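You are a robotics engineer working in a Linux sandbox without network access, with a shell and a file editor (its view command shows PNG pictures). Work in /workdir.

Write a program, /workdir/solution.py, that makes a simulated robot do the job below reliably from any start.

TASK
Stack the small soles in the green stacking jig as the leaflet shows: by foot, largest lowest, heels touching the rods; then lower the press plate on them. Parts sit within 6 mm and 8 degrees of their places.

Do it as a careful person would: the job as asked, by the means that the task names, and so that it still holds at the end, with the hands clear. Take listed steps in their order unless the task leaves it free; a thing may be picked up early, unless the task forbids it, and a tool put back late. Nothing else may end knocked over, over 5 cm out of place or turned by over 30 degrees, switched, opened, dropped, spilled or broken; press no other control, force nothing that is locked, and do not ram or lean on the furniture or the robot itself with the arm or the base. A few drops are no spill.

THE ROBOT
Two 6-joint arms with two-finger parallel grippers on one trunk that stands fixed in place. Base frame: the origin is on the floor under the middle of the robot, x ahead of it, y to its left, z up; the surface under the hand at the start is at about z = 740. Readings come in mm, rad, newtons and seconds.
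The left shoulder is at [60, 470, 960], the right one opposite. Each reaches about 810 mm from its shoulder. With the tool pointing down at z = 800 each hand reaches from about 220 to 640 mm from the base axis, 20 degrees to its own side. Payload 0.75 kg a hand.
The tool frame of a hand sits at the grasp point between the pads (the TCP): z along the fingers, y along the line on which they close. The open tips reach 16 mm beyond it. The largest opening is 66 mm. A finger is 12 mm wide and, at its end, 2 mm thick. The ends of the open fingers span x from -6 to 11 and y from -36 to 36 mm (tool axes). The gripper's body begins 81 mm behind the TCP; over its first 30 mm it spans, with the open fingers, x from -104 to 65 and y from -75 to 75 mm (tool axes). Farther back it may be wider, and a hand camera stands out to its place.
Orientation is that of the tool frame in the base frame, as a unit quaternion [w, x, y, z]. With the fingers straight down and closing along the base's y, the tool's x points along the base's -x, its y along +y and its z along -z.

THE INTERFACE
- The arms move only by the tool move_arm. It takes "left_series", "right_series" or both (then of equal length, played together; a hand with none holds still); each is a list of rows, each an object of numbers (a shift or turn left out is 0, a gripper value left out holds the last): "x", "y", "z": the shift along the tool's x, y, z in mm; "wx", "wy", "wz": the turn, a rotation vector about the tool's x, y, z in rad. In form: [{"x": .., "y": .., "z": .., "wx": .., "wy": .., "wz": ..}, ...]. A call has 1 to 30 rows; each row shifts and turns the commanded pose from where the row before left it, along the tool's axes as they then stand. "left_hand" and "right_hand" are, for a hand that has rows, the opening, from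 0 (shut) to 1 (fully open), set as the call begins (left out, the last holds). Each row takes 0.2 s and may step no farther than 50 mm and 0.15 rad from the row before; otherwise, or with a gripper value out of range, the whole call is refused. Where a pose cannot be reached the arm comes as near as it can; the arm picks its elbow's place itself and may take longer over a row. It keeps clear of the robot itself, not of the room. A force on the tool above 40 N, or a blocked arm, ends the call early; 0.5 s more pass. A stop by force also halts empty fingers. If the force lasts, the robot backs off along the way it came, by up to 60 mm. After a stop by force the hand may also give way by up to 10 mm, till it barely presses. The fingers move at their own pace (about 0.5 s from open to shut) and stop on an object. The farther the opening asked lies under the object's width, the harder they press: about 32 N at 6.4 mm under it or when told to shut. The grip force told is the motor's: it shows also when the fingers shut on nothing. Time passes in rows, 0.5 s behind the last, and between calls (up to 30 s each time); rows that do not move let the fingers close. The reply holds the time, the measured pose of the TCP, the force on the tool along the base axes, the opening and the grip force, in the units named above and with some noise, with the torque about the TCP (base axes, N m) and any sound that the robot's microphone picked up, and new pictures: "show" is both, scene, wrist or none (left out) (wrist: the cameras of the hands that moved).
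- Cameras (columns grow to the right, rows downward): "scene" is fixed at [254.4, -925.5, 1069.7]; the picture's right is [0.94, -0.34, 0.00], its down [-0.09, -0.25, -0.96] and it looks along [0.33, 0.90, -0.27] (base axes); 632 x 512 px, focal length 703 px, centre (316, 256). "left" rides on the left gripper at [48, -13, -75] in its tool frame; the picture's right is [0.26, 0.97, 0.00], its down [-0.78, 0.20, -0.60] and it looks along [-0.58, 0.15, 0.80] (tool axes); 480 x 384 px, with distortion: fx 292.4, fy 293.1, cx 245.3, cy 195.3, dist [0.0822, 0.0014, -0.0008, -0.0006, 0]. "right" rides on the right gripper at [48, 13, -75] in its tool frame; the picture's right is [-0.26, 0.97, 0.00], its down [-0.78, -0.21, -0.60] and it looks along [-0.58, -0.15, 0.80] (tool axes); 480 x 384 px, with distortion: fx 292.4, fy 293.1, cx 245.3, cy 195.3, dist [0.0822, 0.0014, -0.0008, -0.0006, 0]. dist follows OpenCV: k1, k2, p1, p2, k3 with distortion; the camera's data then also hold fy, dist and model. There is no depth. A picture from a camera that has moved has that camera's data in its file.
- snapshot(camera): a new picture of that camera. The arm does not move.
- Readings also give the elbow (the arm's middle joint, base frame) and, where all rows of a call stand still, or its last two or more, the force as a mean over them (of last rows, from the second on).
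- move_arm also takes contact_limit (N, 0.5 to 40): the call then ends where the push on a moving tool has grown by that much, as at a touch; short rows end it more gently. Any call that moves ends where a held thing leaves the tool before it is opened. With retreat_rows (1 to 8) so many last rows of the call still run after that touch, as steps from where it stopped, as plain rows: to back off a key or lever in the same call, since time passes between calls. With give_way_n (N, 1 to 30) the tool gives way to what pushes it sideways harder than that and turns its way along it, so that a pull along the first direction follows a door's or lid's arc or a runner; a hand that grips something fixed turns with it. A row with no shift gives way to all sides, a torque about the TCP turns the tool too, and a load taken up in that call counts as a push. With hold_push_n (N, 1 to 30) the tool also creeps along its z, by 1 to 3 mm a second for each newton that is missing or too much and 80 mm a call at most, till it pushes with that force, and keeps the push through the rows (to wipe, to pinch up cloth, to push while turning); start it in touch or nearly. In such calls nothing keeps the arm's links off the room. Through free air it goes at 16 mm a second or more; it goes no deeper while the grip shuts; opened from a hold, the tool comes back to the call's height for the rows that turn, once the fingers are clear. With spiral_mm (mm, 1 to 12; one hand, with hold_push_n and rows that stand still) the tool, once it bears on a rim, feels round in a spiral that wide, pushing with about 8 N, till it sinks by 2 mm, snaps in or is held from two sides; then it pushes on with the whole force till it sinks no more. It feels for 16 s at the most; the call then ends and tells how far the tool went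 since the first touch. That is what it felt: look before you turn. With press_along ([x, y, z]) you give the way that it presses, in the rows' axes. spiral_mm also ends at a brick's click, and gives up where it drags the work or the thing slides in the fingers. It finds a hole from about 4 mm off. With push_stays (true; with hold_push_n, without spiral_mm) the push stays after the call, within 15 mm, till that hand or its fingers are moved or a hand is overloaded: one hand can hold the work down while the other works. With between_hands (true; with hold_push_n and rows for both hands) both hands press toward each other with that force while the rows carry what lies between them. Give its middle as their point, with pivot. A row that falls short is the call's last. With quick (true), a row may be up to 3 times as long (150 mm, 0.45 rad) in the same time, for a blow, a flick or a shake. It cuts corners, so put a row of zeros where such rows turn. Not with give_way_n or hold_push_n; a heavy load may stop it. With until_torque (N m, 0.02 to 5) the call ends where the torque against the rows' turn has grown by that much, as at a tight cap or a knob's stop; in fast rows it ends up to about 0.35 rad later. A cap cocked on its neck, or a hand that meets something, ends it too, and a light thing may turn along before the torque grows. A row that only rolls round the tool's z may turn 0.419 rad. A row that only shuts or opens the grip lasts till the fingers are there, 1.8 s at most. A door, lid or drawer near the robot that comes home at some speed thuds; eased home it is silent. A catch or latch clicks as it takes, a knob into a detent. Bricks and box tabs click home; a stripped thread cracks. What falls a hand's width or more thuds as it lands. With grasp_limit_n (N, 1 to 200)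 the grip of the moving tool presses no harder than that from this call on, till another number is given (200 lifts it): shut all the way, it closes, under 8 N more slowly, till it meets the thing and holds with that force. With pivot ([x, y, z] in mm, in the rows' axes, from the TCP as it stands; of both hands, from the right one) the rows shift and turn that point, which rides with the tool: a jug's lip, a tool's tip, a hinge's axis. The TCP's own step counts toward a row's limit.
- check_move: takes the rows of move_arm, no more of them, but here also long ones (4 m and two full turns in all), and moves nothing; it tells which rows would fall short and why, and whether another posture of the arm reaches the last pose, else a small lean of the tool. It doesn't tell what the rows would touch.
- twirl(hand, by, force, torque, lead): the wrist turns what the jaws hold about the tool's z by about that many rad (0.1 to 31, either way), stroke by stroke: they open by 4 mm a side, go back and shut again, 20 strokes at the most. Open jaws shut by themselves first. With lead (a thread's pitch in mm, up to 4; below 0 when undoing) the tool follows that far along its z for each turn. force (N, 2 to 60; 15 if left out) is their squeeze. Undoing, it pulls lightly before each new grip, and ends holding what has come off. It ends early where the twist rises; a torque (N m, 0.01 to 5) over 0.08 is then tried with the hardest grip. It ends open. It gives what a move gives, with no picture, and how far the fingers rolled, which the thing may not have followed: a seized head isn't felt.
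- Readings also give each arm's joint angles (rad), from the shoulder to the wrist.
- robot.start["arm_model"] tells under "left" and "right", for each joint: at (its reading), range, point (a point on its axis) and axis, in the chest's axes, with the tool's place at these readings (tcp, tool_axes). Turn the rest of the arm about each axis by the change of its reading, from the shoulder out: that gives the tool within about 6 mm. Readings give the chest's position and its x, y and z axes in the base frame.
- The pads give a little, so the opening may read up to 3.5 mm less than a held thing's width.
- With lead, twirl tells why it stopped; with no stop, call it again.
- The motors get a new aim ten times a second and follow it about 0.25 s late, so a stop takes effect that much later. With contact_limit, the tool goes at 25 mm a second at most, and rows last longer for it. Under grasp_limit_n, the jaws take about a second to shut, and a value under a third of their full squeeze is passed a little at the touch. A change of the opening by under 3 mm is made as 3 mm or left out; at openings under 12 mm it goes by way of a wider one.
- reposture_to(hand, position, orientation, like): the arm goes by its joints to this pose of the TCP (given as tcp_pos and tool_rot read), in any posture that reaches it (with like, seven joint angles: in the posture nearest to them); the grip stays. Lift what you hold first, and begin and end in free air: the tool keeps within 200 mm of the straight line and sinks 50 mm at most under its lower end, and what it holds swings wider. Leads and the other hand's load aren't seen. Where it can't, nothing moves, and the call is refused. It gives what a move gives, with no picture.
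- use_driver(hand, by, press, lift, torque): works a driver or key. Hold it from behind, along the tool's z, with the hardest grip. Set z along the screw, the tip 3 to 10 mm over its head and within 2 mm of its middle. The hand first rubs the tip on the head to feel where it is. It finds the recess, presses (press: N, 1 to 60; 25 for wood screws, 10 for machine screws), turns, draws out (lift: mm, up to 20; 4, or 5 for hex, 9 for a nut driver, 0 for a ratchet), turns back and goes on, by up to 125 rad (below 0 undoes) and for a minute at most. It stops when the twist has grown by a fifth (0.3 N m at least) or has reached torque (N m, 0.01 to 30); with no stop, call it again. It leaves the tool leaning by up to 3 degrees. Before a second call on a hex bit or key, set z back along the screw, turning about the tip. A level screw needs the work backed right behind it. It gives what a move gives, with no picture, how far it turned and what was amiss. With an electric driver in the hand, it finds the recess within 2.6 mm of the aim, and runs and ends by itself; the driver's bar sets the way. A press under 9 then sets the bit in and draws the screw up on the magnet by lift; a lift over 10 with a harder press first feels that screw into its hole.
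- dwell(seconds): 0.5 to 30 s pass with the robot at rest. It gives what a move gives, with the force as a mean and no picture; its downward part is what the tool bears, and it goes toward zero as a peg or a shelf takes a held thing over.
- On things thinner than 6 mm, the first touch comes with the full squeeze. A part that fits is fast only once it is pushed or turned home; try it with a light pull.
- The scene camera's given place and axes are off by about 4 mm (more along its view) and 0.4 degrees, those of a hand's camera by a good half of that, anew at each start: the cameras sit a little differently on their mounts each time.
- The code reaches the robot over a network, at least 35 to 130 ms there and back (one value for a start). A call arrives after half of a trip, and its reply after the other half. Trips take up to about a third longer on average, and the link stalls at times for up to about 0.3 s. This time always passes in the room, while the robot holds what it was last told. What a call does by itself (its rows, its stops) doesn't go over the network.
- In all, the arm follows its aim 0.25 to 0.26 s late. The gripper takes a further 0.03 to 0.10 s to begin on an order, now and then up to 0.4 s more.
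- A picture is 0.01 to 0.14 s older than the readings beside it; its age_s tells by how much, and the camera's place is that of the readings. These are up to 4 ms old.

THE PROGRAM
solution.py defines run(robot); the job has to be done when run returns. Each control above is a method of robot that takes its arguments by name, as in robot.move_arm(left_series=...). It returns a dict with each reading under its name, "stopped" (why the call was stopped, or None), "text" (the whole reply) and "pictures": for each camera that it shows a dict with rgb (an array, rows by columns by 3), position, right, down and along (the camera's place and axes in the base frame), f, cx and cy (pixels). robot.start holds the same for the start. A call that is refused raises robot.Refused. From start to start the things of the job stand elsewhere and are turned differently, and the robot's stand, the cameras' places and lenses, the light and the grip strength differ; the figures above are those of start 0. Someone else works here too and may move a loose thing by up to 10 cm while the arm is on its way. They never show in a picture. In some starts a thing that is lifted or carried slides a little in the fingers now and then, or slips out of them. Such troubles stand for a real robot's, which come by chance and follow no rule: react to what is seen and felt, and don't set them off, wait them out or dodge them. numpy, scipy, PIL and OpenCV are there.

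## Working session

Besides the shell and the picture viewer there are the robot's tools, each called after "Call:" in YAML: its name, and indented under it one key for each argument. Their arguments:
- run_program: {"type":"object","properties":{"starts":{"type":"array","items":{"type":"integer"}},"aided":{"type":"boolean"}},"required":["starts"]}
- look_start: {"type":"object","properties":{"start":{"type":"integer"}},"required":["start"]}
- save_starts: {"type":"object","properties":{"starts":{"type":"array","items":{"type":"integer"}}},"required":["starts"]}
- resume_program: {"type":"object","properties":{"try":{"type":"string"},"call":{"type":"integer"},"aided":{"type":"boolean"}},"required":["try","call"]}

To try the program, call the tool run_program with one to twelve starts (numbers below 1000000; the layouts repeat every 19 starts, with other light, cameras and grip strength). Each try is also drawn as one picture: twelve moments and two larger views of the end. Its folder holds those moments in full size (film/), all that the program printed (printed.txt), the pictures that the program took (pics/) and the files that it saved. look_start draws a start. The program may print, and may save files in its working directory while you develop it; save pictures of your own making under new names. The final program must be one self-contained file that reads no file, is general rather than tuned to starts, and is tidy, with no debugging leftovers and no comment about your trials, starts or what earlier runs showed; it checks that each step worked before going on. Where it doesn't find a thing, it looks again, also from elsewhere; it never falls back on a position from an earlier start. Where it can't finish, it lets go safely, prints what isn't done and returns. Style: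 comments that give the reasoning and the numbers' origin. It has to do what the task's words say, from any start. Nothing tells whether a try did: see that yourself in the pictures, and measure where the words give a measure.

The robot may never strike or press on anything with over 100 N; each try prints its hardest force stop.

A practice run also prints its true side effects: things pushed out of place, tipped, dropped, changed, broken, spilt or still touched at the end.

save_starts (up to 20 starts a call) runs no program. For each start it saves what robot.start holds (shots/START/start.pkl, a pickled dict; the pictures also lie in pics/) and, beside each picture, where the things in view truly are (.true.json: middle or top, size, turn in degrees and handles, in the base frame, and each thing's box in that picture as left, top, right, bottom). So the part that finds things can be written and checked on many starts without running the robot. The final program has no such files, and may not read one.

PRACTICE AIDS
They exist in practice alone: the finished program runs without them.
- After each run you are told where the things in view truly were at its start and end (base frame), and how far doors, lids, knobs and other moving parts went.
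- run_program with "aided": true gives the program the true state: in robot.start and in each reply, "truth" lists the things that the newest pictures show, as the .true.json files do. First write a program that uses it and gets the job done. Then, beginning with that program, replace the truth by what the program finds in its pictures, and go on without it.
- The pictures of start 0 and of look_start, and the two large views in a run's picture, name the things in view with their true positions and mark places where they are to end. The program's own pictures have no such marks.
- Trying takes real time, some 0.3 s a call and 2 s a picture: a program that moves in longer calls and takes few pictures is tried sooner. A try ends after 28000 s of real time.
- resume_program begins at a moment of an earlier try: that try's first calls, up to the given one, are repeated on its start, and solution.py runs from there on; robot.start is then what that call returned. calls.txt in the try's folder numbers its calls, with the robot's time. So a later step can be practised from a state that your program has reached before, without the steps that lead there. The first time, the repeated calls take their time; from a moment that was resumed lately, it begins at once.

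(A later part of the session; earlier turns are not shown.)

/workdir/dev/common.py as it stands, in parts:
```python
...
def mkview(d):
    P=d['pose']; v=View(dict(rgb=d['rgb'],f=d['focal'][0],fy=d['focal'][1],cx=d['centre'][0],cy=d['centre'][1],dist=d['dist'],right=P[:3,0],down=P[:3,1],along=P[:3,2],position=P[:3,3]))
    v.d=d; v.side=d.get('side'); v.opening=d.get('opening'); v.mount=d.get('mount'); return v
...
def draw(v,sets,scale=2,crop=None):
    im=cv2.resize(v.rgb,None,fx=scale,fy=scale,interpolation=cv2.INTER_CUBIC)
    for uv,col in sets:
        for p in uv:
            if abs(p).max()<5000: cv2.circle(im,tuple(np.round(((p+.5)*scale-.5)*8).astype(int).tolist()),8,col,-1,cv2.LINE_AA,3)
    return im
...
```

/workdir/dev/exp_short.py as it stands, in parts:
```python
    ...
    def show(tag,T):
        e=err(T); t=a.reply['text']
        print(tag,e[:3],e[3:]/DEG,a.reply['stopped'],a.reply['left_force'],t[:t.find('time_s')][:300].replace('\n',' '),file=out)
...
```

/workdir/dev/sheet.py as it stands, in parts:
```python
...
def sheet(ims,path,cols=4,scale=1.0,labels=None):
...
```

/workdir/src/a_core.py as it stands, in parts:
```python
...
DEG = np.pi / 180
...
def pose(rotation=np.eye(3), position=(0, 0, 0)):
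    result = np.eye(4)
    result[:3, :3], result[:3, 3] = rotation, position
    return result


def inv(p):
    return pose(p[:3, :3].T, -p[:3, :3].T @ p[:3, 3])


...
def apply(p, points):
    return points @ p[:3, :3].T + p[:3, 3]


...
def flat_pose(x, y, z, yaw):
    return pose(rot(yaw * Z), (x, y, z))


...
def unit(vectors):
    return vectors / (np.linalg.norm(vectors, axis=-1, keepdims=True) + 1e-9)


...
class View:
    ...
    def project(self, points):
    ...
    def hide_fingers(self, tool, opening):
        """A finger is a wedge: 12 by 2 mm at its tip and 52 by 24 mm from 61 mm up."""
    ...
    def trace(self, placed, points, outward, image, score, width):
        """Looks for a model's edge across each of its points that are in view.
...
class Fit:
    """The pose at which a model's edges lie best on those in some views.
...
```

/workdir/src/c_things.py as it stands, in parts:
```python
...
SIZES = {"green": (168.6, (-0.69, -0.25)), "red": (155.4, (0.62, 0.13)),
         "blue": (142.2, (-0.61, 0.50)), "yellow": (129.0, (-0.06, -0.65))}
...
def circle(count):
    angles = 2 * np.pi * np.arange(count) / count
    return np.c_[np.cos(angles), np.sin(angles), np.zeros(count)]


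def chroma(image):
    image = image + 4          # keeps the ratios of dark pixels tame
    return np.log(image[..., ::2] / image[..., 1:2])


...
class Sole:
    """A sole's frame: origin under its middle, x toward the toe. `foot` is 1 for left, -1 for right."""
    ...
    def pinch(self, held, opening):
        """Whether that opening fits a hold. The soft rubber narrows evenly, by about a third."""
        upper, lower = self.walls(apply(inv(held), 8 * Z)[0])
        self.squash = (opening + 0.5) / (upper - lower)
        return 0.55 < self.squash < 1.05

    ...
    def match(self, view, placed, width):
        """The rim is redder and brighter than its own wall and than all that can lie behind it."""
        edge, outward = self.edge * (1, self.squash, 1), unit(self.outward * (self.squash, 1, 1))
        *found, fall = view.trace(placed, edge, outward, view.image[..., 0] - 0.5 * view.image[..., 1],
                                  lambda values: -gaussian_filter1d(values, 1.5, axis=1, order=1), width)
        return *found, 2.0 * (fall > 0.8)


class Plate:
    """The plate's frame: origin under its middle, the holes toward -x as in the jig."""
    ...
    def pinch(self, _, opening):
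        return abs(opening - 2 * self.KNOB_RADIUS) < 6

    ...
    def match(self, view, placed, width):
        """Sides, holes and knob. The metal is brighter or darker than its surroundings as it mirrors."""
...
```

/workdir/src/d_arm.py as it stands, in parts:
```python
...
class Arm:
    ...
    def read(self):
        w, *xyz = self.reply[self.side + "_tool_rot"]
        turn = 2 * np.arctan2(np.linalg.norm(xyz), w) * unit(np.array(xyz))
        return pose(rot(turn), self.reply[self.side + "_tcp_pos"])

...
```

```bash
cd /workdir && grep -v "      mv" runs/014_start8/trace.txt | grep -v calibrate | cut -c1-170 | head -130
```

```text
  0     0    fit find_jig jig vNone n214 s0.89 (434.3 127.0 756.1 y0.3 r0.1 p0.0) d(-1.7 -3.0 2.1 y0.3 r0.1 p0.0) 
 50   101    fit track green-dot left sole v21 n110 s1.00 (20.0 -205.0 -7.6 y7.0 r1.7 p-0.5) d(-1.2 3.1 -2.4 y0.1 r0.5 p-0.8) true(22 -207 -5.5 y7 t0)
 50   101 PLAN green-dot left sole right F x-22 lean5/0 roll0 relay(-192.0 -15.0 -14.0 y90.0 r0.0 p-0.0)
 54   118    fit track green-dot left sole v22 n69 s1.00 (19.6 -207.6 -6.9 y7.1 r1.5 p0.1) d(-0.8 -2.5 0.8 y0.1 r-0.3 p0.6) true(22 -207 -5.5 y7 t0)
 56   120    fit track green-dot left sole v23 n72 s1.00 (19.1 -207.5 -6.9 y7.2 r1.0 p0.2) d(-0.4 0.1 -0.0 y0.1 r-0.5 p0.1) true(22 -207 -5.5 y7 t0)
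 63   128    fit regard green-dot left sole v24 n42 s0.95 (15.3 -208.3 26.9 y9.5 r-0.5 p1.0) d(-0.8 1.4 -2.4 y2.1 r-0.9 p0.4) true(20 -207 29.5 y9 t1)
 67   143    fit regard green-dot left sole v25 n44 s1.00 (-188.9 -12.5 21.0 y89.7 r-1.0 p0.4) d(0.5 0.1 0.1 y-0.4 r0.0 p0.4) true(-187 -9 23.5 y89 t1)
 74   158    fit track green-dot left sole v26 n120 s1.00 (-190.1 -11.5 -15.8 y89.4 r1.1 p-1.7) d(3.5 -1.9 -1.8 y-0.6 r1.1 p-1.7) true(-190 -11 -14.5 y89 t0)
 74   158 PLAN green-dot left sole left F x-22 lean0/0 roll0 goal
 77   167    fit track green-dot left sole v27 n73 s1.00 (-189.6 -13.9 -15.7 y89.4 r0.3 p-0.4) d(-2.4 -0.5 0.2 y-0.1 r-0.7 p1.3) true(-190 -11 -14.5 y89 t0)
 79   168    fit track green-dot left sole v28 n71 s1.00 (-189.4 -14.1 -15.3 y89.3 r0.0 p-0.0) d(-0.2 -0.2 0.4 y-0.1 r-0.3 p0.4) true(-190 -11 -14.5 y89 t0)
 85   176    fit regard green-dot left sole v29 n52 s1.00 (-190.6 -11.5 21.5 y89.6 r0.2 p0.1) d(-0.2 0.2 -3.4 y0.1 r0.0 p0.5) true(-191 -8 23.5 y90 t1)
 87   182    fit regard green-dot left sole v30 n50 s1.00 (25.7 49.7 30.2 y0.0 r-1.1 p-0.3) d(1.0 -0.1 0.6 y0.3 r-0.2 p-0.3) true(27 50 31.5 y0 t1)
 98   197    fit track green-dot left sole v31 n116 s0.97 (0.3 51.4 -0.7 y-0.6 r1.0 p0.8) d(1.6 -2.1 -0.7 y-0.6 r1.0 p0.8) true(0 51 -0.5 y-1 t0)
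100   199    fit track green-dot right sole v32 n120 s1.00 (12.6 202.3 -5.3 y-2.0 r0.9 p0.3) d(0.6 -0.4 -0.0 y-0.1 r-0.5 p0.1) true(12 202 -5.5 y-2 t0)
100   199 PLAN green-dot right sole left F x-22 lean0/0 roll0 goal
103   203    fit track green-dot right sole v33 n69 s1.00 (12.8 202.0 -5.6 y-2.0 r0.4 p0.1) d(0.2 -0.3 -0.4 y0.0 r-0.5 p-0.2) true(12 202 -5.5 y-2 t0)
105   205    fit track green-dot right sole v34 n71 s1.00 (12.5 201.8 -5.4 y-2.0 r0.1 p0.2) d(-0.3 -0.2 0.2 y-0.1 r-0.3 p0.0) true(12 202 -5.5 y-2 t0)
110   211    fit regard green-dot right sole v35 n49 s0.98 (7.7 203.0 33.0 y-1.7 r0.5 p1.3) d(-2.5 -0.4 -1.6 y0.1 r0.4 p0.3) true(9 204 34.5 y-2 t1)
112   216    fit regard green-dot right sole v36 n51 s1.00 (25.2 -55.3 28.6 y-0.6 r-0.2 p-0.7) d(-0.2 -0.0 0.2 y-0.0 r-0.6 p-0.1) true(28 -54 30.5 y-1 t1)
121   228    fit track green-dot right sole v37 n118 s0.98 (2.2 -55.6 -0.9 y-0.1 r0.5 p0.9) d(3.6 -2.1 -0.9 y-0.1 r0.5 p0.9) true(3 -55 -0.5 y0 t0)
121   228 PLAN green-dot right sole left F x-22 lean0/0 roll0 goal
124   232    fit track green-dot right sole v38 n67 s0.96 (2.1 -55.8 -1.1 y-0.1 r0.6 p0.4) d(-0.1 -0.2 -0.2 y0.1 r0.1 p-0.5) true(3 -55 -0.5 y0 t0)
126   234    fit track green-dot right sole v39 n63 s0.91 (6.1 -54.8 3.7 y0.2 r-1.7 p-0.3) d(4.0 1.1 4.8 y0.3 r-2.3 p-0.7) true(3 -55 -0.5 y0 t0)
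135   244    fit regard green-dot right sole v40 n50 s0.98 (-3.6 -53.2 28.6 y-2.9 r-0.6 p2.6) d(-7.0 -1.1 -8.3 y-3.4 r0.1 p2.0) true(0 -52 32.5 y-2 t1)
137   247    fit regard green-dot right sole v41 n49 s0.96 (25.5 -55.8 34.8 y-0.2 r-0.9 p-0.9) d(0.6 0.2 1.3 y0.1 r-0.2 p-0.6) true(28 -55 37.5 y0 t2)
144   257    fit track green-dot right sole v42 n118 s0.98 (0.8 -52.1 0.3 y0.2 r1.0 p-0.8) d(2.1 1.4 0.3 y0.2 r1.0 p-0.8) true(1 -52 -0.5 y0 t0)
148   272    fit track red-dot left sole v43 n101 s0.87 (42.7 -384.8 -5.2 y2.0 r6.0 p0.6) d(-0.2 0.3 0.8 y-0.3 r4.8 p1.4) true(43 -384 -5.5 y2 t0)
148   272 PLAN red-dot left sole right F x-20 lean0/0 roll0 relay(-192.0 -30.0 -14.0 y90.0 r0.0 p-0.0)
151   280    fit track red-dot left sole v44 n71 s1.00 (40.1 -383.8 -7.2 y2.1 r4.2 p0.4) d(-2.5 0.9 -2.2 y0.2 r-1.8 p-0.2) true(43 -384 -5.5 y2 t0)
153   282    fit track red-dot left sole v45 n71 s0.99 (39.1 -384.0 -7.3 y2.2 r2.9 p0.1) d(-1.0 -0.2 -0.0 y0.1 r-1.3 p-0.2) true(43 -384 -5.5 y2 t0)
162   292    fit regard red-dot left sole v46 n43 s0.96 (36.2 -385.0 32.9 y3.7 r1.6 p1.5) d(1.9 1.3 0.7 y1.7 r-0.7 p0.2) true(40 -385 34.5 y2 t1)
165   305    fit regard red-dot left sole v47 n45 s1.00 (-188.9 -32.4 12.5 y89.7 r-1.5 p1.5) d(0.3 0.1 -0.2 y-0.3 r-0.3 p0.7) true(-187 -29 14.5 y89 t3)
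172   320    fit track red-dot left sole v48 n120 s1.00 (-189.5 -23.9 -15.3 y90.6 r0.9 p-1.1) d(6.1 -2.5 -1.3 y0.6 r0.9 p-1.1) true(-190 -24 -14.5 y90 t0)
172   320 PLAN red-dot left sole left F x-20 lean0/0 roll0 goal
175   327    fit track red-dot left sole v49 n74 s1.00 (-190.1 -26.3 -16.1 y90.2 r0.5 p-0.4) d(-2.4 0.6 -0.8 y-0.4 r-0.4 p0.6) true(-190 -24 -14.5 y90 t0)
178   329    fit track red-dot left sole v50 n73 s1.00 (-189.9 -26.4 -15.3 y90.1 r0.0 p0.0) d(-0.1 -0.2 0.8 y-0.1 r-0.5 p0.4) true(-190 -24 -14.5 y90 t0)
186   338    fit regard red-dot left sole v51 n49 s1.00 (-192.2 -19.8 22.7 y91.1 r-0.1 p-0.3) d(2.0 0.5 -0.2 y0.9 r-0.6 p0.5) true(-192 -18 23.5 y91 t1)
188   345    fit regard red-dot left sole v52 n49 s0.96 (12.3 53.7 50.6 y3.7 r-0.5 p-7.0) d(-5.3 2.1 4.6 y3.4 r0.2 p-7.6) true(19 52 46.5 y0 t0)
196   356    fit track red-dot left sole v53 n109 s0.91 (2.4 51.8 17.7 y-4.4 r1.0 p0.8) d(11.2 -1.7 -1.3 y-4.4 r1.0 p0.8) true(2 52 18.5 y-4 t0)
196   356 PLAN red-dot left sole left F x-20 lean0/0 roll0 goal
199   361    fit track red-dot left sole v54 n67 s0.93 (3.0 51.7 18.7 y-4.2 r1.2 p0.8) d(0.6 -0.1 0.9 y0.2 r0.2 p0.0) true(2 52 18.5 y-4 t0)
201   362    fit track red-dot left sole v55 n70 s0.96 (2.1 51.3 18.9 y-4.0 r0.7 p-0.1) d(-0.8 -0.4 0.2 y0.2 r-0.4 p-0.9) true(2 52 18.5 y-4 t0)
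209   371    fit regard red-dot left sole v56 n51 s0.98 (-2.9 53.2 55.0 y0.4 r0.8 p0.5) d(-2.4 0.8 -3.0 y4.3 r-0.2 p0.3) true(1 53 57.5 y0 t1)
211   374    fit regard red-dot left sole v57 n51 s0.98 (16.1 53.3 54.1 y2.0 r-0.5 p-5.7) d(-3.5 1.8 4.0 y2.0 r0.0 p-5.7) true(23 52 52.5 y-1 t1)
218   384    fit track red-dot left sole v58 n117 s0.97 (2.3 51.8 18.0 y-3.5 r1.0 p0.9) d(11.1 -1.7 -1.0 y-3.5 r1.0 p0.9) true(3 52 18.5 y-3 t0)
218   384 PLAN red-dot left sole left F x-20 lean0/0 roll0 goal
221   388    fit track red-dot left sole v59 n69 s0.95 (2.0 52.5 20.5 y-2.5 r1.1 p-2.4) d(-0.4 0.7 2.5 y1.1 r0.0 p-3.3) true(3 52 18.5 y-3 t0)
224   391    fit track red-dot left sole v60 n74 s0.99 (1.4 52.4 20.0 y-2.5 r1.3 p-2.0) d(-0.6 -0.1 -0.4 y0.0 r0.3 p0.4) true(3 52 18.5 y-3 t0)
231   399    fit regard red-dot left sole v61 n48 s0.98 (-0.0 54.3 59.0 y-0.7 r0.7 p-1.6) d(1.4 0.9 -0.2 y1.9 r-0.8 p0.0) true(2 54 58.5 y-2 t1)
233   401    fit regard red-dot left sole v62 n47 s0.98 (17.1 54.0 55.4 y2.5 r-0.4 p-5.8) d(-2.9 1.9 4.4 y2.2 r0.1 p-5.7) true(23 52 50.5 y-1 t2)
243   415    fit track red-dot left sole v63 n118 s0.98 (-1.9 51.1 17.9 y-4.4 r1.1 p0.6) d(6.9 -2.4 -1.1 y-4.4 r1.1 p0.6) true(-2 51 18.5 y-4 t0)
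243   415 PLAN red-dot left sole left F x-20 lean0/0 roll0 goal
246   419    fit track red-dot left sole v64 n67 s0.92 (-2.2 51.7 20.3 y-3.5 r1.0 p-2.1) d(-0.3 0.6 2.4 y1.0 r-0.2 p-2.7) true(-2 51 18.5 y-4 t0)
248   420    fit track red-dot left sole v65 n73 s0.97 (-3.0 51.8 20.0 y-3.3 r1.2 p-2.2) d(-0.8 0.1 -0.3 y0.2 r0.2 p-0.0) true(-2 51 18.5 y-4 t0)
255   428    fit regard red-dot left sole v66 n52 s0.96 (-6.8 55.3 52.8 y-1.0 r1.5 p0.9) d(-1.4 0.4 -4.0 y2.1 r-0.0 p2.5) true(-4 55 54.5 y-2 t1)
257   431    fit regard red-dot left sole v67 n52 s0.98 (16.0 54.7 56.8 y2.7 r-0.7 p-7.3) d(-4.2 2.2 4.9 y2.6 r-0.1 p-7.1) true(22 53 53.5 y-1 t1)
266   443    fit track red-dot left sole v68 n117 s0.97 (1.8 52.1 18.4 y-4.4 r1.5 p1.1) d(10.6 -1.4 -0.6 y-4.4 r1.5 p1.1) true(2 52 18.5 y-4 t0)
266   443 PLAN red-dot left sole left F x-20 lean0/0 roll0 goal
269   447    fit track red-dot left sole v69 n64 s0.89 (2.1 52.1 19.1 y-4.1 r1.3 p-0.3) d(0.3 0.1 0.7 y0.4 r-0.2 p-1.4) true(2 52 18.5 y-4 t0)
271   449    fit track red-dot left sole v70 n71 s0.95 (1.3 52.0 19.1 y-3.9 r1.0 p-0.7) d(-0.8 -0.2 0.1 y0.1 r-0.2 p-0.5) true(2 52 18.5 y-4 t0)
276   455    fit regard red-dot left sole v71 n50 s0.96 (-3.1 54.5 53.3 y-1.9 r1.7 p0.1) d(-2.4 0.5 -3.8 y1.7 r0.2 p0.1) true(0 54 54.5 y-3 t1)
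278   458    fit regard red-dot left sole v72 n54 s0.98 (12.4 53.1 56.2 y3.1 r-0.0 p-8.6) d(-5.8 2.7 5.6 y3.2 r0.6 p-8.3) true(22 50 52.5 y-1 t1)
290   473    fit track red-dot left sole v73 n117 s0.97 (-0.0 46.4 18.4 y-3.1 r1.7 p0.8) d(0.0 0.0 0.0 y-0.0 r0.0 p-0.0) true(0 46 18.5 y-3 t0)
290   473 PLAN red-dot left sole left F x-20 lean0/0 roll0 goal
293   478    fit track red-dot left sole v74 n69 s0.95 (-0.4 46.1 17.9 y-2.8 r1.7 p0.1) d(-0.3 -0.3 -0.5 y0.3 r0.1 p-0.6) true(0 46 18.5 y-3 t0)
296   480    fit track red-dot left sole v75 n71 s0.97 (-0.4 46.2 18.3 y-2.9 r1.4 p0.1) d(-0.1 0.1 0.4 y-0.1 r-0.3 p0.0) true(0 46 18.5 y-3 t0)
304   489    fit regard red-dot left sole v76 n53 s1.00 (-6.3 50.3 56.8 y0.5 r2.6 p-3.1) d(-4.8 1.7 1.1 y3.6 r0.6 p-3.9) true(-1 49 55.5 y-1 t2)
306   492    fit regard red-dot left sole v77 n53 s0.98 (17.6 53.9 54.8 y1.1 r-0.2 p-3.7) d(-0.6 1.2 3.6 y1.2 r0.2 p-3.3) true(24 52 50.5 y-2 t3)
316   506    fit track red-dot left sole v78 n117 s0.97 (-1.1 50.9 17.9 y-3.9 r1.6 p0.5) d(7.7 -2.6 -1.1 y-3.9 r1.6 p0.5) true(-1 51 18.5 y-4 t0)
316   506 PLAN red-dot left sole left F x-20 lean0/0 roll0 goal
319   510    fit track red-dot left sole v79 n74 s1.00 (-1.2 52.1 22.8 y-2.1 r1.4 p-4.9) d(-0.2 1.4 4.8 y1.9 r-0.3 p-5.3) true(-1 51 18.5 y-4 t0)
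321   511    fit track red-dot left sole v80 n75 s1.00 (-1.8 52.1 21.2 y-2.3 r2.1 p-3.8) d(-0.7 -0.1 -1.5 y-0.2 r0.7 p1.1) true(-1 51 18.5 y-4 t0)
328   520    fit regard red-dot left sole v81 n51 s1.00 (-5.8 55.5 54.7 y0.6 r1.8 p1.2) d(-0.8 0.4 -4.7 y2.3 r-0.4 p4.1) true(-3 56 56.5 y0 t2)
330   522    fit regard red-dot left sole v82 n49 s0.98 (18.2 50.1 49.1 y-0.5 r-0.2 p0.2) d(-0.3 -0.1 -0.7 y-0.1 r0.2 p0.3) true(21 51 51.5 y-1 t1)
338   533    fit track red-dot left sole v83 n115 s0.96 (-7.1 54.4 17.1 y-0.1 r0.4 p0.7) d(1.7 0.9 -1.9 y-0.1 r0.4 p0.7) true(-7 54 18.5 y0 t0)
340   538    fit track red-dot right sole v84 n119 s1.00 (-23.5 423.0 -4.7 y175.9 r-2.2 p0.1) d(0.0 -0.9 -3.4 y1.1 r3.3 p-3.6) true(-25 422 -5.5 y176 t0)
340   538 PLAN red-dot right sole left F x-20 lean0/0 roll0 goal
343   543    fit track red-dot right sole v85 n73 s1.00 (-21.8 423.0 -6.3 y175.7 r-1.2 p-0.1) d(-1.7 -0.1 -1.6 y-0.3 r1.0 p-0.2) true(-25 422 -5.5 y176 t0)
346   546    fit track red-dot right sole v86 n72 s1.00 (-22.2 422.8 -6.1 y175.6 r-1.0 p0.2) d(0.4 0.2 0.2 y-0.1 r0.2 p0.3) true(-25 422 -5.5 y176 t0)
352   553    fit regard red-dot right sole v87 n48 s0.98 (-20.4 422.3 34.6 y173.7 r-0.8 p1.3) d(-3.0 -0.6 -1.0 y-1.8 r0.1 p1.3) true(-25 421 36.5 y174 t0)
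355   562    fit regard red-dot right sole v88 n50 s1.00 (11.2 -48.1 40.6 y0.9 r1.4 p-3.3) d(-3.5 0.3 1.7 y1.1 r-0.1 p-3.5) true(17 -47 41.5 y0 t3)
363   573    fit track red-dot right sole v89 n115 s0.96 (-0.7 -51.2 17.8 y-0.3 r1.3 p0.4) d(8.1 2.3 -1.2 y-0.3 r1.3 p0.4) true(0 -51 18.5 y0 t0)
363   573 PLAN red-dot right sole left F x-20 lean0/0 roll0 goal
366   578    fit track red-dot right sole v90 n72 s1.00 (0.3 -51.1 18.9 y-0.3 r1.2 p0.7) d(1.0 0.1 1.0 y-0.0 r-0.1 p0.2) true(0 -51 18.5 y0 t0)
369   580    fit track red-dot right sole v91 n73 s1.00 (-0.4 -51.6 18.7 y-0.3 r0.4 p0.1) d(-0.7 -0.4 -0.2 y0.0 r-0.8 p-0.5) true(0 -51 18.5 y0 t0)
377   589    fit regard red-dot right sole v92 n49 s0.98 (-2.6 -50.3 53.5 y0.3 r0.3 p0.9) d(-1.4 -0.4 -2.3 y0.3 r-0.2 p0.6) true(-1 -50 54.5 y0 t1)
379   592    fit regard red-dot right sole v93 n52 s0.98 (13.5 -53.2 56.7 y2.2 r-0.5 p-7.1) d(-4.6 2.1 4.8 y2.5 r-0.1 p-7.0) true(20 -54 53.5 y0 t1)
389   605    fit track red-dot right sole v94 n117 s0.97 (-1.4 -53.7 18.3 y-2.4 r1.5 p0.1) d(7.4 -0.2 -0.7 y-2.4 r1.5 p0.1) true(-1 -54 18.5 y-2 t0)
389   605 PLAN red-dot right sole left F x-20 lean0/0 roll0 goal
392   610    fit track red-dot right sole v95 n73 s1.00 (-1.0 -53.3 18.6 y-2.5 r1.2 p0.4) d(0.4 0.3 0.3 y-0.1 r-0.2 p0.2) true(-1 -54 18.5 y-2 t0)
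395   612    fit track red-dot right sole v96 n72 s0.99 (-1.7 -54.2 18.9 y-2.4 r0.5 p0.1) d(-0.7 -0.9 0.3 y0.1 r-0.7 p-0.3) true(-1 -54 18.5 y-2 t0)
404   622    fit regard red-dot right sole v97 n50 s0.98 (-2.5 -52.7 52.3 y0.9 r0.5 p1.1) d(-0.5 0.3 -3.2 y3.4 r-0.2 p0.8) true(-1 -52 53.5 y0 t1)
406   624    fit regard red-dot right sole v98 n53 s0.98 (14.7 -53.3 55.5 y1.4 r-0.5 p-4.7) d(-3.0 1.2 2.8 y1.4 r-0.1 p-4.5) true(19 -54 54.5 y0 t1)
413   635    fit track red-dot right sole v99 n117 s0.97 (-1.3 -54.1 18.1 y-1.9 r1.4 p0.2) d(7.5 -0.6 -0.9 y-1.9 r1.4 p0.2) true(0 -54 18.5 y-2 t0)
413   635 PLAN red-dot right sole left F x-20 lean0/0 roll0 goal
416   639    fit track red-dot right sole v100 n69 s0.96 (-1.0 -53.8 19.8 y-1.5 r1.0 p-1.2) d(0.3 0.3 1.7 y0.4 r-0.4 p-1.4) true(0 -54 18.5 y-2 t0)
418   640    fit track red-dot right sole v101 n73 s1.00 (-1.1 -54.6 18.7 y-1.9 r0.5 p0.1) d(-0.1 -0.8 -1.1 y-0.4 r-0.5 p1.3) true(0 -54 18.5 y-2 t0)
426   650    fit regard red-dot right sole v102 n48 s0.92 (-5.6 -52.3 50.5 y-1.4 r0.5 p1.6) d(-3.5 -0.4 -1.9 y0.6 r-0.4 p0.8) true(-3 -52 52.5 y-2 t1)
428   652    fit regard red-dot right sole v103 n50 s0.98 (14.4 -54.1 56.9 y2.0 r-0.8 p-6.4) d(-3.7 1.7 4.4 y2.1 r-0.2 p-6.1) true(20 -55 54.5 y0 t1)
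435   663    fit track red-dot right sole v104 n116 s0.97 (1.5 -55.1 18.4 y-2.1 r1.7 p0.3) d(10.3 -1.6 -0.6 y-2.1 r1.7 p0.3) true(2 -55 18.5 y-2 t0)
435   663 PLAN red-dot right sole left F x-20 lean0/0 roll0 goal
438   668    fit track red-dot right sole v105 n72 s1.00 (1.9 -54.6 21.7 y-1.2 r0.8 p-3.1) d(0.4 0.6 3.2 y1.0 r-0.9 p-3.3) true(2 -55 18.5 y-2 t0)
443   672    fit track red-dot right sole v106 n68 s0.93 (1.2 -55.3 19.7 y-1.6 r0.8 p-1.3) d(-0.8 -0.7 -1.9 y-0.4 r-0.0 p1.8) true(2 -55 18.5 y-2 t0)
451   681    fit regard red-dot right sole v107 n49 s0.98 (-1.7 -52.8 52.8 y-0.4 r1.5 p1.5) d(-0.9 -0.1 -1.2 y1.2 r-0.2 p2.1) true(0 -52 53.5 y-1 t2)
453   683    fit regard red-dot right sole v108 n50 s1.00 (12.4 -54.3 57.0 y2.1 r-0.7 p-6.6) d(-5.3 1.7 3.6 y2.3 r-0.1 p-6.6) true(19 -55 54.5 y-1 t1)
460   694    fit track red-dot right sole v109 n116 s0.97 (1.6 -53.6 17.9 y-3.4 r0.9 p1.0) d(10.4 -0.1 -1.1 y-3.4 r0.9 p1.0) true(2 -53 18.5 y-3 t0)
460   694 PLAN red-dot right sole left F x-20 lean0/0 roll0 goal
463   698    fit track red-dot right sole v110 n65 s0.93 (2.6 -53.7 19.1 y-3.1 r1.2 p0.9) d(1.0 -0.1 1.2 y0.2 r0.4 p-0.1) true(2 -53 18.5 y-3 t0)
465   700    fit track red-dot right sole v111 n74 s1.00 (1.6 -53.7 18.9 y-3.3 r0.7 p0.3) d(-1.0 -0.1 -0.2 y-0.2 r-0.6 p-0.6) true(2 -53 18.5 y-3 t0)
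474   710    fit regard red-dot right sole v112 n54 s1.00 (-4.4 -51.4 50.2 y2.6 r0.9 p1.2) d(-4.1 0.3 -4.5 y6.1 r-0.4 p0.6) true(0 -50 53.5 y2 t1)
476   712    fit regard red-dot right sole v113 n54 s0.98 (18.6 -52.8 54.4 y0.6 r-1.0 p-1.9) d(-0.4 0.3 1.6 y0.3 r-0.5 p-1.6) true(24 -52 56.5 y0 t1)
485   724    fit track red-dot right sole v114 n117 s0.97 (-4.7 -53.8 17.7 y-0.8 r0.6 p0.4) d(4.1 -0.3 -1.3 y-0.8 r0.6 p0.4) true(-4 -54 18.5 y-1 t0)
485   724 PLAN red-dot right sole left F x-20 lean0/0 roll0 goal
488   729    fit track red-dot right sole v115 n66 s0.92 (-4.5 -53.9 18.4 y-0.9 r0.1 p0.5) d(0.2 -0.1 0.7 y-0.1 r-0.5 p0.1) true(-4 -54 18.5 y-1 t0)
491   731    fit track red-dot right sole v116 n73 s1.00 (-5.1 -54.3 18.7 y-0.9 r-0.4 p0.2) d(-0.5 -0.4 0.3 y-0.0 r-0.5 p-0.3) true(-4 -54 18.5 y-1 t0)
498   739    fit regard red-dot right sole v117 n43 s0.88 (-7.9 -53.9 58.7 y-0.6 r-0.1 p0.3) d(-1.9 -0.3 1.4 y0.4 r-0.3 p-0.4) true(-5 -53 60.5 y-1 t1)
500   742    fit regard red-dot right sole v118 n50 s0.98 (15.7 -53.1 57.1 y1.9 r-1.0 p-6.0) d(-2.9 1.8 4.4 y2.0 r-0.1 p-5.4) true(22 -54 53.5 y0 t1)
509   754    fit track red-dot right sole v119 n116 s0.97 (-0.1 -53.9 18.1 y-2.6 r1.4 p0.5) d(8.7 -0.4 -0.9 y-2.6 r1.4 p0.5) true(1 -54 18.5 y-3 t0)
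509   754 PLAN red-dot right sole left F x-20 lean0/0 roll0 goal
512   758    fit track red-dot right sole v120 n71 s1.00 (0.5 -53.9 18.8 y-2.5 r1.1 p0.2) d(0.6 0.0 0.6 y0.1 r-0.3 p-0.3) true(1 -54 18.5 y-3 t0)
514   760    fit track red-dot right sole v121 n73 s1.00 (-0.3 -54.2 18.6 y-2.6 r0.4 p0.2) d(-0.7 -0.3 -0.1 y-0.1 r-0.6 p0.0) true(1 -54 18.5 y-3 t0)
521   768    fit regard red-dot right sole v122 n46 s0.96 (-4.4 -51.6 54.8 y-2.5 r0.7 p0.6) d(-1.1 -0.5 0.5 y-0.1 r-0.3 p-0.3) true(-2 -51 56.5 y-3 t1)
523   770    fit regard red-dot right sole v123 n49 s0.96 (15.2 -52.9 56.2 y2.7 r-0.5 p-7.0) d(-4.4 2.1 4.8 y2.5 r0.2 p-6.7) true(22 -54 52.5 y0 t1)
532   783    fit track red-dot right sole v124 n116 s0.97 (1.2 -53.9 18.2 y-3.3 r1.4 p0.5) d(10.0 -0.4 -0.8 y-3.3 r1.4 p0.5) true(2 -54 18.5 y-3 t0)
532   783 PLAN red-dot right sole left F x-20 lean0/0 roll0 goal
535   787    fit track red-dot right sole v125 n69 s0.97 (2.7 -54.1 19.7 y-3.1 r1.6 p1.1) d(1.5 -0.0 1.5 y0.2 r0.3 p0.6) true(2 -54 18.5 y-3 t0)
537   789    fit track red-dot right sole v126 n72 s0.97 (1.3 -54.0 18.0 y-3.1 r1.2 p-0.1) d(-1.4 -0.1 -1.7 y-0.0 r-0.5 p-1.1) true(2 -54 18.5 y-3 t0)
548   801    fit regard red-dot right sole v127 n44 s0.92 (-2.5 -52.6 50.8 y-3.9 r1.7 p0.2) d(-1.0 -0.2 -1.5 y-0.7 r0.0 p-0.7) true(0 -53 50.5 y-4 t2)
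550   804    fit regard red-dot right sole v128 n48 s0.92 (12.8 -54.7 57.9 y3.2 r-1.0 p-8.6) d(-6.4 2.5 5.3 y3.1 r-0.1 p-8.3) true(22 -57 52.5 y-1 t1)
```

```bash
cd /workdir && cat > dev/show.py <<'EOF'
exec(open('/workdir/dev/common.py').read())
def load(run):
    L=pickle.load(open(f'/workdir/runs/{run}/log.pkl','rb')); return L
def getview(L,i):
    d=L['views'][i]; d['rgb']=cv2.imdecode(d['png'],1); v=mkview(d); v.tool=d['tool']; v.hide_fingers(d['tool'],d['opening']); v.id=i; return v
THINGS={t.name:t for t in [Sole(c,f) for c in SIZES for f in(1,-1)]+[Plate()]}
def truepose(L,i,name):
    T=L['views'][i]['truth']; j=next(v['truth']['stacking jig'] for v in L['views'][i::-1]+L['views'] if 'stacking jig' in v['truth'])
    if name not in T: return None
    t=T[name]; c=np.array(t['centre'])-np.r_[j['centre'][:2],754]
    return flat_pose(c[0],c[1],c[2]-(17 if name=='press plate' else 9.5),(t['yaw']+90)*DEG)
def overlay(L,i,scale=1,gain=1.3):
    v=getview(L,i); sets=[]
    for e in L['log']:
        if e['k']=='fit' and e['view']==i and e['who']!='search' and e['name']!='jig':
            t=THINGS[e['name']]; t.squash=1
            if e['who']=='regard' and hasattr(t,'walls'): t.pinch(inv(v.tool)@e['start'],v.opening)
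            E=t.edge*[1,getattr(t,'squash',1),1]
            sets=[(v.project(apply(e['start'],E)),(0,0,255)),(v.project(apply(e['pose'],E)),(255,0,0))]
    v.rgb=np.clip(v.rgb*gain,0,255).astype(np.uint8)
    return draw(v,sets,scale)
if __name__=='__main__':
    L=load(sys.argv[1]); ids=list(map(int,sys.argv[2:]))
    sheet([overlay(L,i,1.5 if len(ids)<=6 else 1) for i in ids],'/workdir/v/a.png',cols=2 if len(ids)<=4 else 3,labels=ids)
EOF
python3 dev/show.py 014_start8 51 52 53 79
```

```text
(no output)
```

View /workdir/v/a.png

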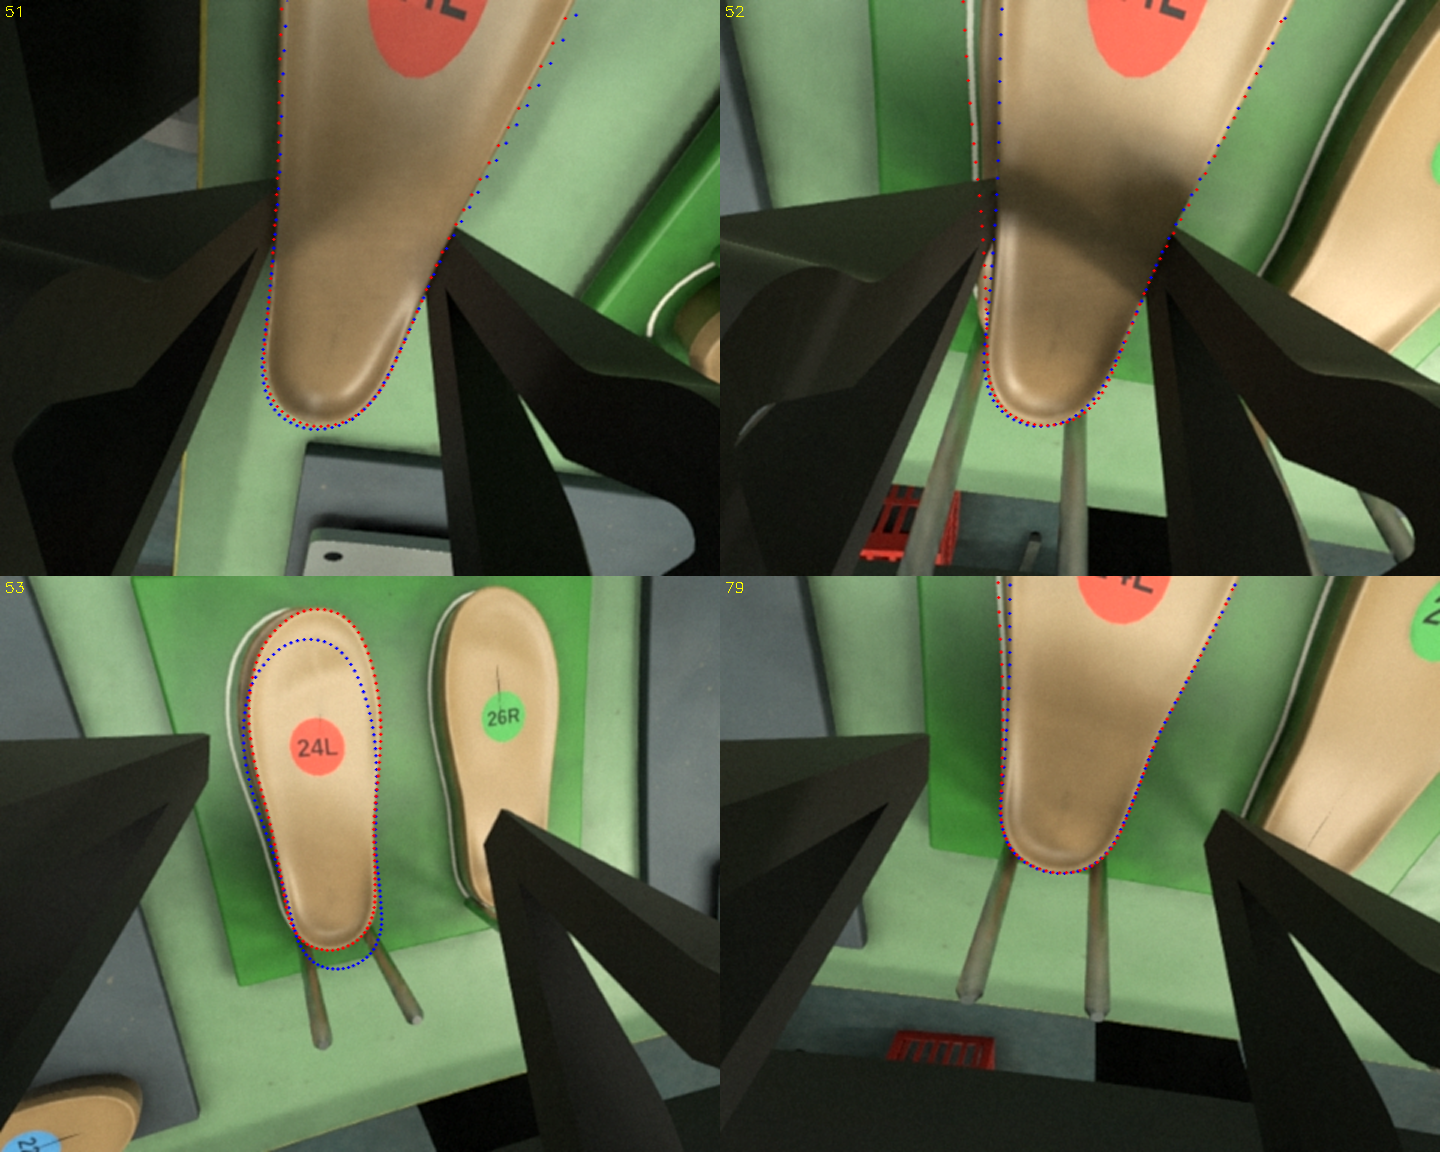

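```bash
cd /workdir && cat > /tmp/a.py <<'EOF'
exec(open('/workdir/dev/show.py').read().split("if __name__")[0])
L=load('014_start8'); rows=[]; dots=[]
seen=set()
for e in L['log']:
    if e['k']!='fit' or e['who']!='track': continue
    i=e['view']; v=getview(L,i)
    for name,t in THINGS.items():
        if name=='press plate' or (i,name) in seen: continue
        P=truepose(L,i,name)
        if P is None or L['views'][i]['truth'][name]['tilt']>0: continue
        if P[2,3]>-1 and name!=e['name']: continue
        if P[2,3]>10: continue
        seen.add((i,name)); P[2,3]=round(P[2,3]+.5); t.squash=1
        pts,pix,nor,w=t.match(v,P,4)
        if (w>0).sum()<40: continue
        k=[np.flatnonzero((t.edge==p).all(1))[0] for p in pts]
        W=apply(P,pts); O=t.outward[k]@P[:3,:3].T; d=W-v.pose[:3,3]
        th=np.arctan2((d*O).sum(1),-d[:,2]); n=np.cos(th)[:,None]*O+np.sin(th)[:,None]*Z
        per=((v.project(W+n)-v.project(W))*nor).sum(1)
        r=((pix-v.project(W))*nor).sum(1)/per
        rows+= [(a,b,np.linalg.norm(c)) for a,b,c,ww in zip(th/DEG,r,d,w) if ww>0]
R=np.array(rows); print(len(seen),len(R))
for lo in range(-50,70,10):
    for near in (1,0):
        m=(R[:,0]>=lo)&(R[:,0]<lo+10)&((R[:,2]<180)==near)
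        print(lo,'near' if near else 'far',m.sum(),np.round(np.percentile(R[m,1],[25,50,75]),2) if m.sum() else '',end='   |  ')
    print()
EOF
python3 /tmp/a.py; grep -A14 "^112 " runs/014_start8/trace.txt | cut -c1-150 | head -20;  grep -A14 "^ 87 " runs/014_start8/trace.txt | cut -c1-150 | head -20
```

```text
475 3437
-50 near 0    |  -50 far 749 [-1.25 -1.14 -1.  ]   |  
-40 near 26 [0.56 0.6  0.63]   |  -40 far 96 [-1.11 -0.58  1.32]   |  
-30 near 0    |  -30 far 59 [-1.09 -0.9  -0.45]   |  
-20 near 0    |  -20 far 69 [-0.63  0.1   1.54]   |  
-10 near 8 [0.94 1.01 1.02]   |  -10 far 165 [-0.37  0.03  0.43]   |  
0 near 182 [-0.61 -0.09  0.69]   |  0 far 316 [-0.55 -0.22  0.7 ]   |  
10 near 328 [-0.34 -0.16  0.6 ]   |  10 far 348 [-0.41 -0.14  0.26]   |  
20 near 259 [-0.73 -0.04  0.56]   |  20 far 245 [-0.78 -0.38 -0.06]   |  
30 near 124 [-0.07  0.55  1.13]   |  30 far 133 [-0.25  0.03  0.51]   |  
40 near 74 [0.4  0.78 1.09]   |  40 far 121 [-1.58 -0.71  0.26]   |  
50 near 0    |  50 far 45 [0.19 0.27 0.36]   |  
60 near 0    |  60 far 34 [0.7  0.78 0.81]   |  
112   216    fit regard green-dot right sole v36 n51 s1.00 (25.2 -55.3 28.6 y-0.6 r-0.2 p-0.7) d(-0.2 -0.0 0.2 y-0.0 r-0.6 p-0.1) true(28 -54 30.5 y-1
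113   217       mv l stack [-15. -54.  29.] miss [-0.9  5.  -7.3] [0.7 0.5 0.1] F [5.0, -5.5, -2.6] o 36.3 st547
114   218       mv l settle [-15. -54.  29.] miss [-1.7  1.5 -3.9] [0.4 0.2 0. ] F [2.1, -2.0, -3.2] o 36.3 st547
115   219       mv l settle [-15. -54.  29.] miss [-0.9  0.6 -1.8] [0.2 0.1 0.1] F [0.6, 0.2, -3.3] o 36.3 st547
116   220       mv l stack [-22. -54.  24.] miss [ 2.6 -1.2  2.2] [-0.3 -0.1 -0. ] F [6.6, -6.2, -2.2] o 36.3 st542
117   222       mv l stack [-22. -54.  20.] miss [ 2.3 -2.5  5.3] [-0.7 -0.5 -0.1] F [2.6, -1.8, 0.8] o 36.3 st542
119   226       mv l let_go [-12. -56.  85.] miss [-0.2 -0.3  1. ] [-0.4 -0.2 -0.1] F [0.9, -0.3, -2.4] o 65.9 st554
120   228       mv l travel [ 23. -40. 137.] miss [ 1.5 -1.3  4.5] [-0.4 -0.1  0.4] F [4.8, -3.4, 0.0] o 65.9 st496
121   228    fit track green-dot right sole v37 n118 s0.98 (2.2 -55.6 -0.9 y-0.1 r0.5 p0.9) d(3.6 -2.1 -0.9 y-0.1 r0.5 p0.9) true(3 -55 -0.5 y0 t0)
121   228 PLAN green-dot right sole left F x-22 lean0/0 roll0 goal
122   230       mv l travel [-19. -56.  80.] miss [ 1.  -0.1  7.4] [-0.6 -0.5 -0.2] F [1.2, -0.9, 1.5] o 65.9 st554
124   232    fit track green-dot right sole v38 n67 s0.96 (2.1 -55.8 -1.1 y-0.1 r0.6 p0.4) d(-0.1 -0.2 -0.2 y0.1 r0.1 p-0.5) true(3 -55 -0.5 y0 t0)
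125   234       mv l pick [-20. -57.  44.] miss [ 1.  -0.6  1.1] [-0.1  0.   0. ] F [0.4, -0.8, 1.3] o 65.9 st549
126   234    fit track green-dot right sole v39 n63 s0.91 (6.1 -54.8 3.7 y0.2 r-1.7 p-0.3) d(4.0 1.1 4.8 y0.3 r-2.3 p-0.7) true(3 -55 -0.5 y0 t0)
127   235       mv l pick [-16. -55.  49.] miss [-2.2  1.  -8.4] [ 0.7  0.5 -0. ] F [4.7, -5.2, -2.1] o 65.9 st543
 87   182    fit regard green-dot left sole v30 n50 s1.00 (25.7 49.7 30.2 y0.0 r-1.1 p-0.3) d(1.0 -0.1 0.6 y0.3 r-0.2 p-0.3) true(27 50 31.5 y0 t1)
 88   184       mv l stack [-18.  54.  31.] miss [ 0.2 -1.6  0.7] [ 0.   0.4 -0.1] F [0.8, -0.5, 0.4] o 35.7 st471
 89   185       mv l settle [-18.  54.  31.] miss [-0.6  0.6 -3.1] [-0.   0.   0.2] F [3.8, -4.0, -1.0] o 35.7 st471
 90   186       mv l settle [-18.  54.  31.] miss [-0.7  1.  -2.9] [0.1 0.1 0.1] F [2.4, -0.5, -3.3] o 35.7 st471
 91   187       mv l settle [-18.  54.  31.] miss [-1.9  1.5 -2.4] [0.3 0.4 0.1] F [-0.1, 0.5, -2.6] o 35.7 st471
 92   188       mv l settle [-18.  54.  31.] miss [ 0.2 -0.5  1.1] [0.2 0.2 0. ] F [-1.3, 0.4, -2.6] o 35.7 st471
 93   189       mv l stack [-25.  54.  26.] miss [ 0.5 -1.4  0. ] [ 0.1 -0.3 -0.1] F [4.3, -3.6, -2.2] o 35.7 st465
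 94   190       mv l stack [-25.  54.  22.] miss [ 0.7 -1.7  3.7] [-0.3 -0.5 -0.2] F [1.0, -0.4, 0.6] o 35.7 st465
 96   194       mv l let_go [-16.  52.  85.] miss [-1.5  0.3 -0.2] [-0.3 -0.3 -0.3] F [0.2, 0.1, -2.5] o 65.7 st477
 97   197       mv l travel [ 18.  61. 138.] miss [ 0.7 -0.9  3.3] [0.  0.1 0.1] F [4.9, -3.8, -0.8] o 65.7 st430
 98   197    fit track green-dot left sole v31 n116 s0.97 (0.3 51.4 -0.7 y-0.6 r1.0 p0.8) d(1.6 -2.1 -0.7 y-0.6 r1.0 p0.8) true(0 51 -0.5 y-1 t0)
 99   199       mv l travel [ 29. 218. 132.] miss [ 1.5 -0.5  3.1] [-0.7 -0.4  0.1] F [0.4, -0.2, 1.8] o 65.7 st370
100   199    fit track green-dot right sole v32 n120 s1.00 (12.6 202.3 -5.3 y-2.0 r0.9 p0.3) d(0.6 -0.4 -0.0 y-0.1 r-0.5 p0.1) true(12 202 -5.5 y-2 t0
100   199 PLAN green-dot right sole left F x-22 lean0/0 roll0 goal
101   201       mv l travel [ -9. 202.  76.] miss [ 0.1 -1.7  0.6] [-0.2 -0.3 -0.3] F [0.7, -0.8, 1.1] o 65.7 st412
```

```bash
cd /workdir && cat > /tmp/a.py <<'EOF'
exec(open('/workdir/dev/show.py').read().split("if __name__")[0])
L=load('014_start8')
# dot geometry: fit circle (x,y,z,r) over many views of flat soles, relative to an outline fit with known z
def dotmatch(t,c,r):
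    ring=circle(24); tint=np.array(SIZES[t.colour][1]); 
    def m(view,placed,width):
        im=chroma(view.image)@unit(tint)
        *f,fall=view.trace(placed,c+r*ring,ring,im.astype(np.float32),lambda x:-gaussian_filter1d(x,1.5,axis=1,order=1),width)
        return *f,2.0*(fall>0.03)
    return m
D={}
for i in range(12,130):
    v=getview(L,i)
    for name,t in THINGS.items():
        if name=='press plate': continue
        P=truepose(L,i,name)
        if P is None or L['views'][i]['truth'][name]['tilt']>0 or v.opening<60: continue
        if P[2,3]>-1 and i>43 and P[2,3]<10: continue
        P[2,3]=round(P[2,3]+.5); t.squash=1
        f=Fit(t.match,[v],P,(1e-4,1e-4,.05,3,3,.01),(3,2,2))
        if f.count<45 or f.share<.85: continue
        pts,pix,nor,w=dotmatch(t,t.mark,12)(v,f.pose,5)
        if (w>0).sum()>=10: D.setdefault(name,[]).append((v,f.pose,pts[w>0],pix[w>0],nor[w>0]))
for name,obs in D.items():
    t=THINGS[name]
    def res(p): return np.concatenate([((v.project(apply(P,(pts-t.mark)*p[3]/12+p[:3]))-pix)*nor).sum(1) for v,P,pts,pix,nor in obs])
    r=least_squares(res,np.r_[t.mark,12],loss='soft_l1',f_scale=.5)
    print(name,len(obs),r.x,'x/L %.3f'%(r.x[0]/t.length),'rms %.2f'%np.std(r.fun))
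EOF
python3 /tmp/a.py
```

```text
green-dot left sole 5 [25.97  0.26 16.61 12.08] x/L 0.154 rms 0.29
yellow-dot right sole 8 [20.12  0.07 16.1  11.86] x/L 0.156 rms 1.11
red-dot left sole 18 [23.91  0.34 16.62 12.33] x/L 0.154 rms 0.33
green-dot right sole 7 [25.89 -0.03 16.67 12.16] x/L 0.154 rms 0.32
blue-dot left sole 4 [21.76 -0.02 17.18 12.35] x/L 0.153 rms 0.20
blue-dot right sole 5 [21.32 -0.29 16.31 12.55] x/L 0.150 rms 0.40
yellow-dot left sole 5 [19.16  0.14 16.37 12.09] x/L 0.149 rms 0.67
red-dot right sole 21 [23.77 -0.25 15.52 12.41] x/L 0.153 rms 0.29
```

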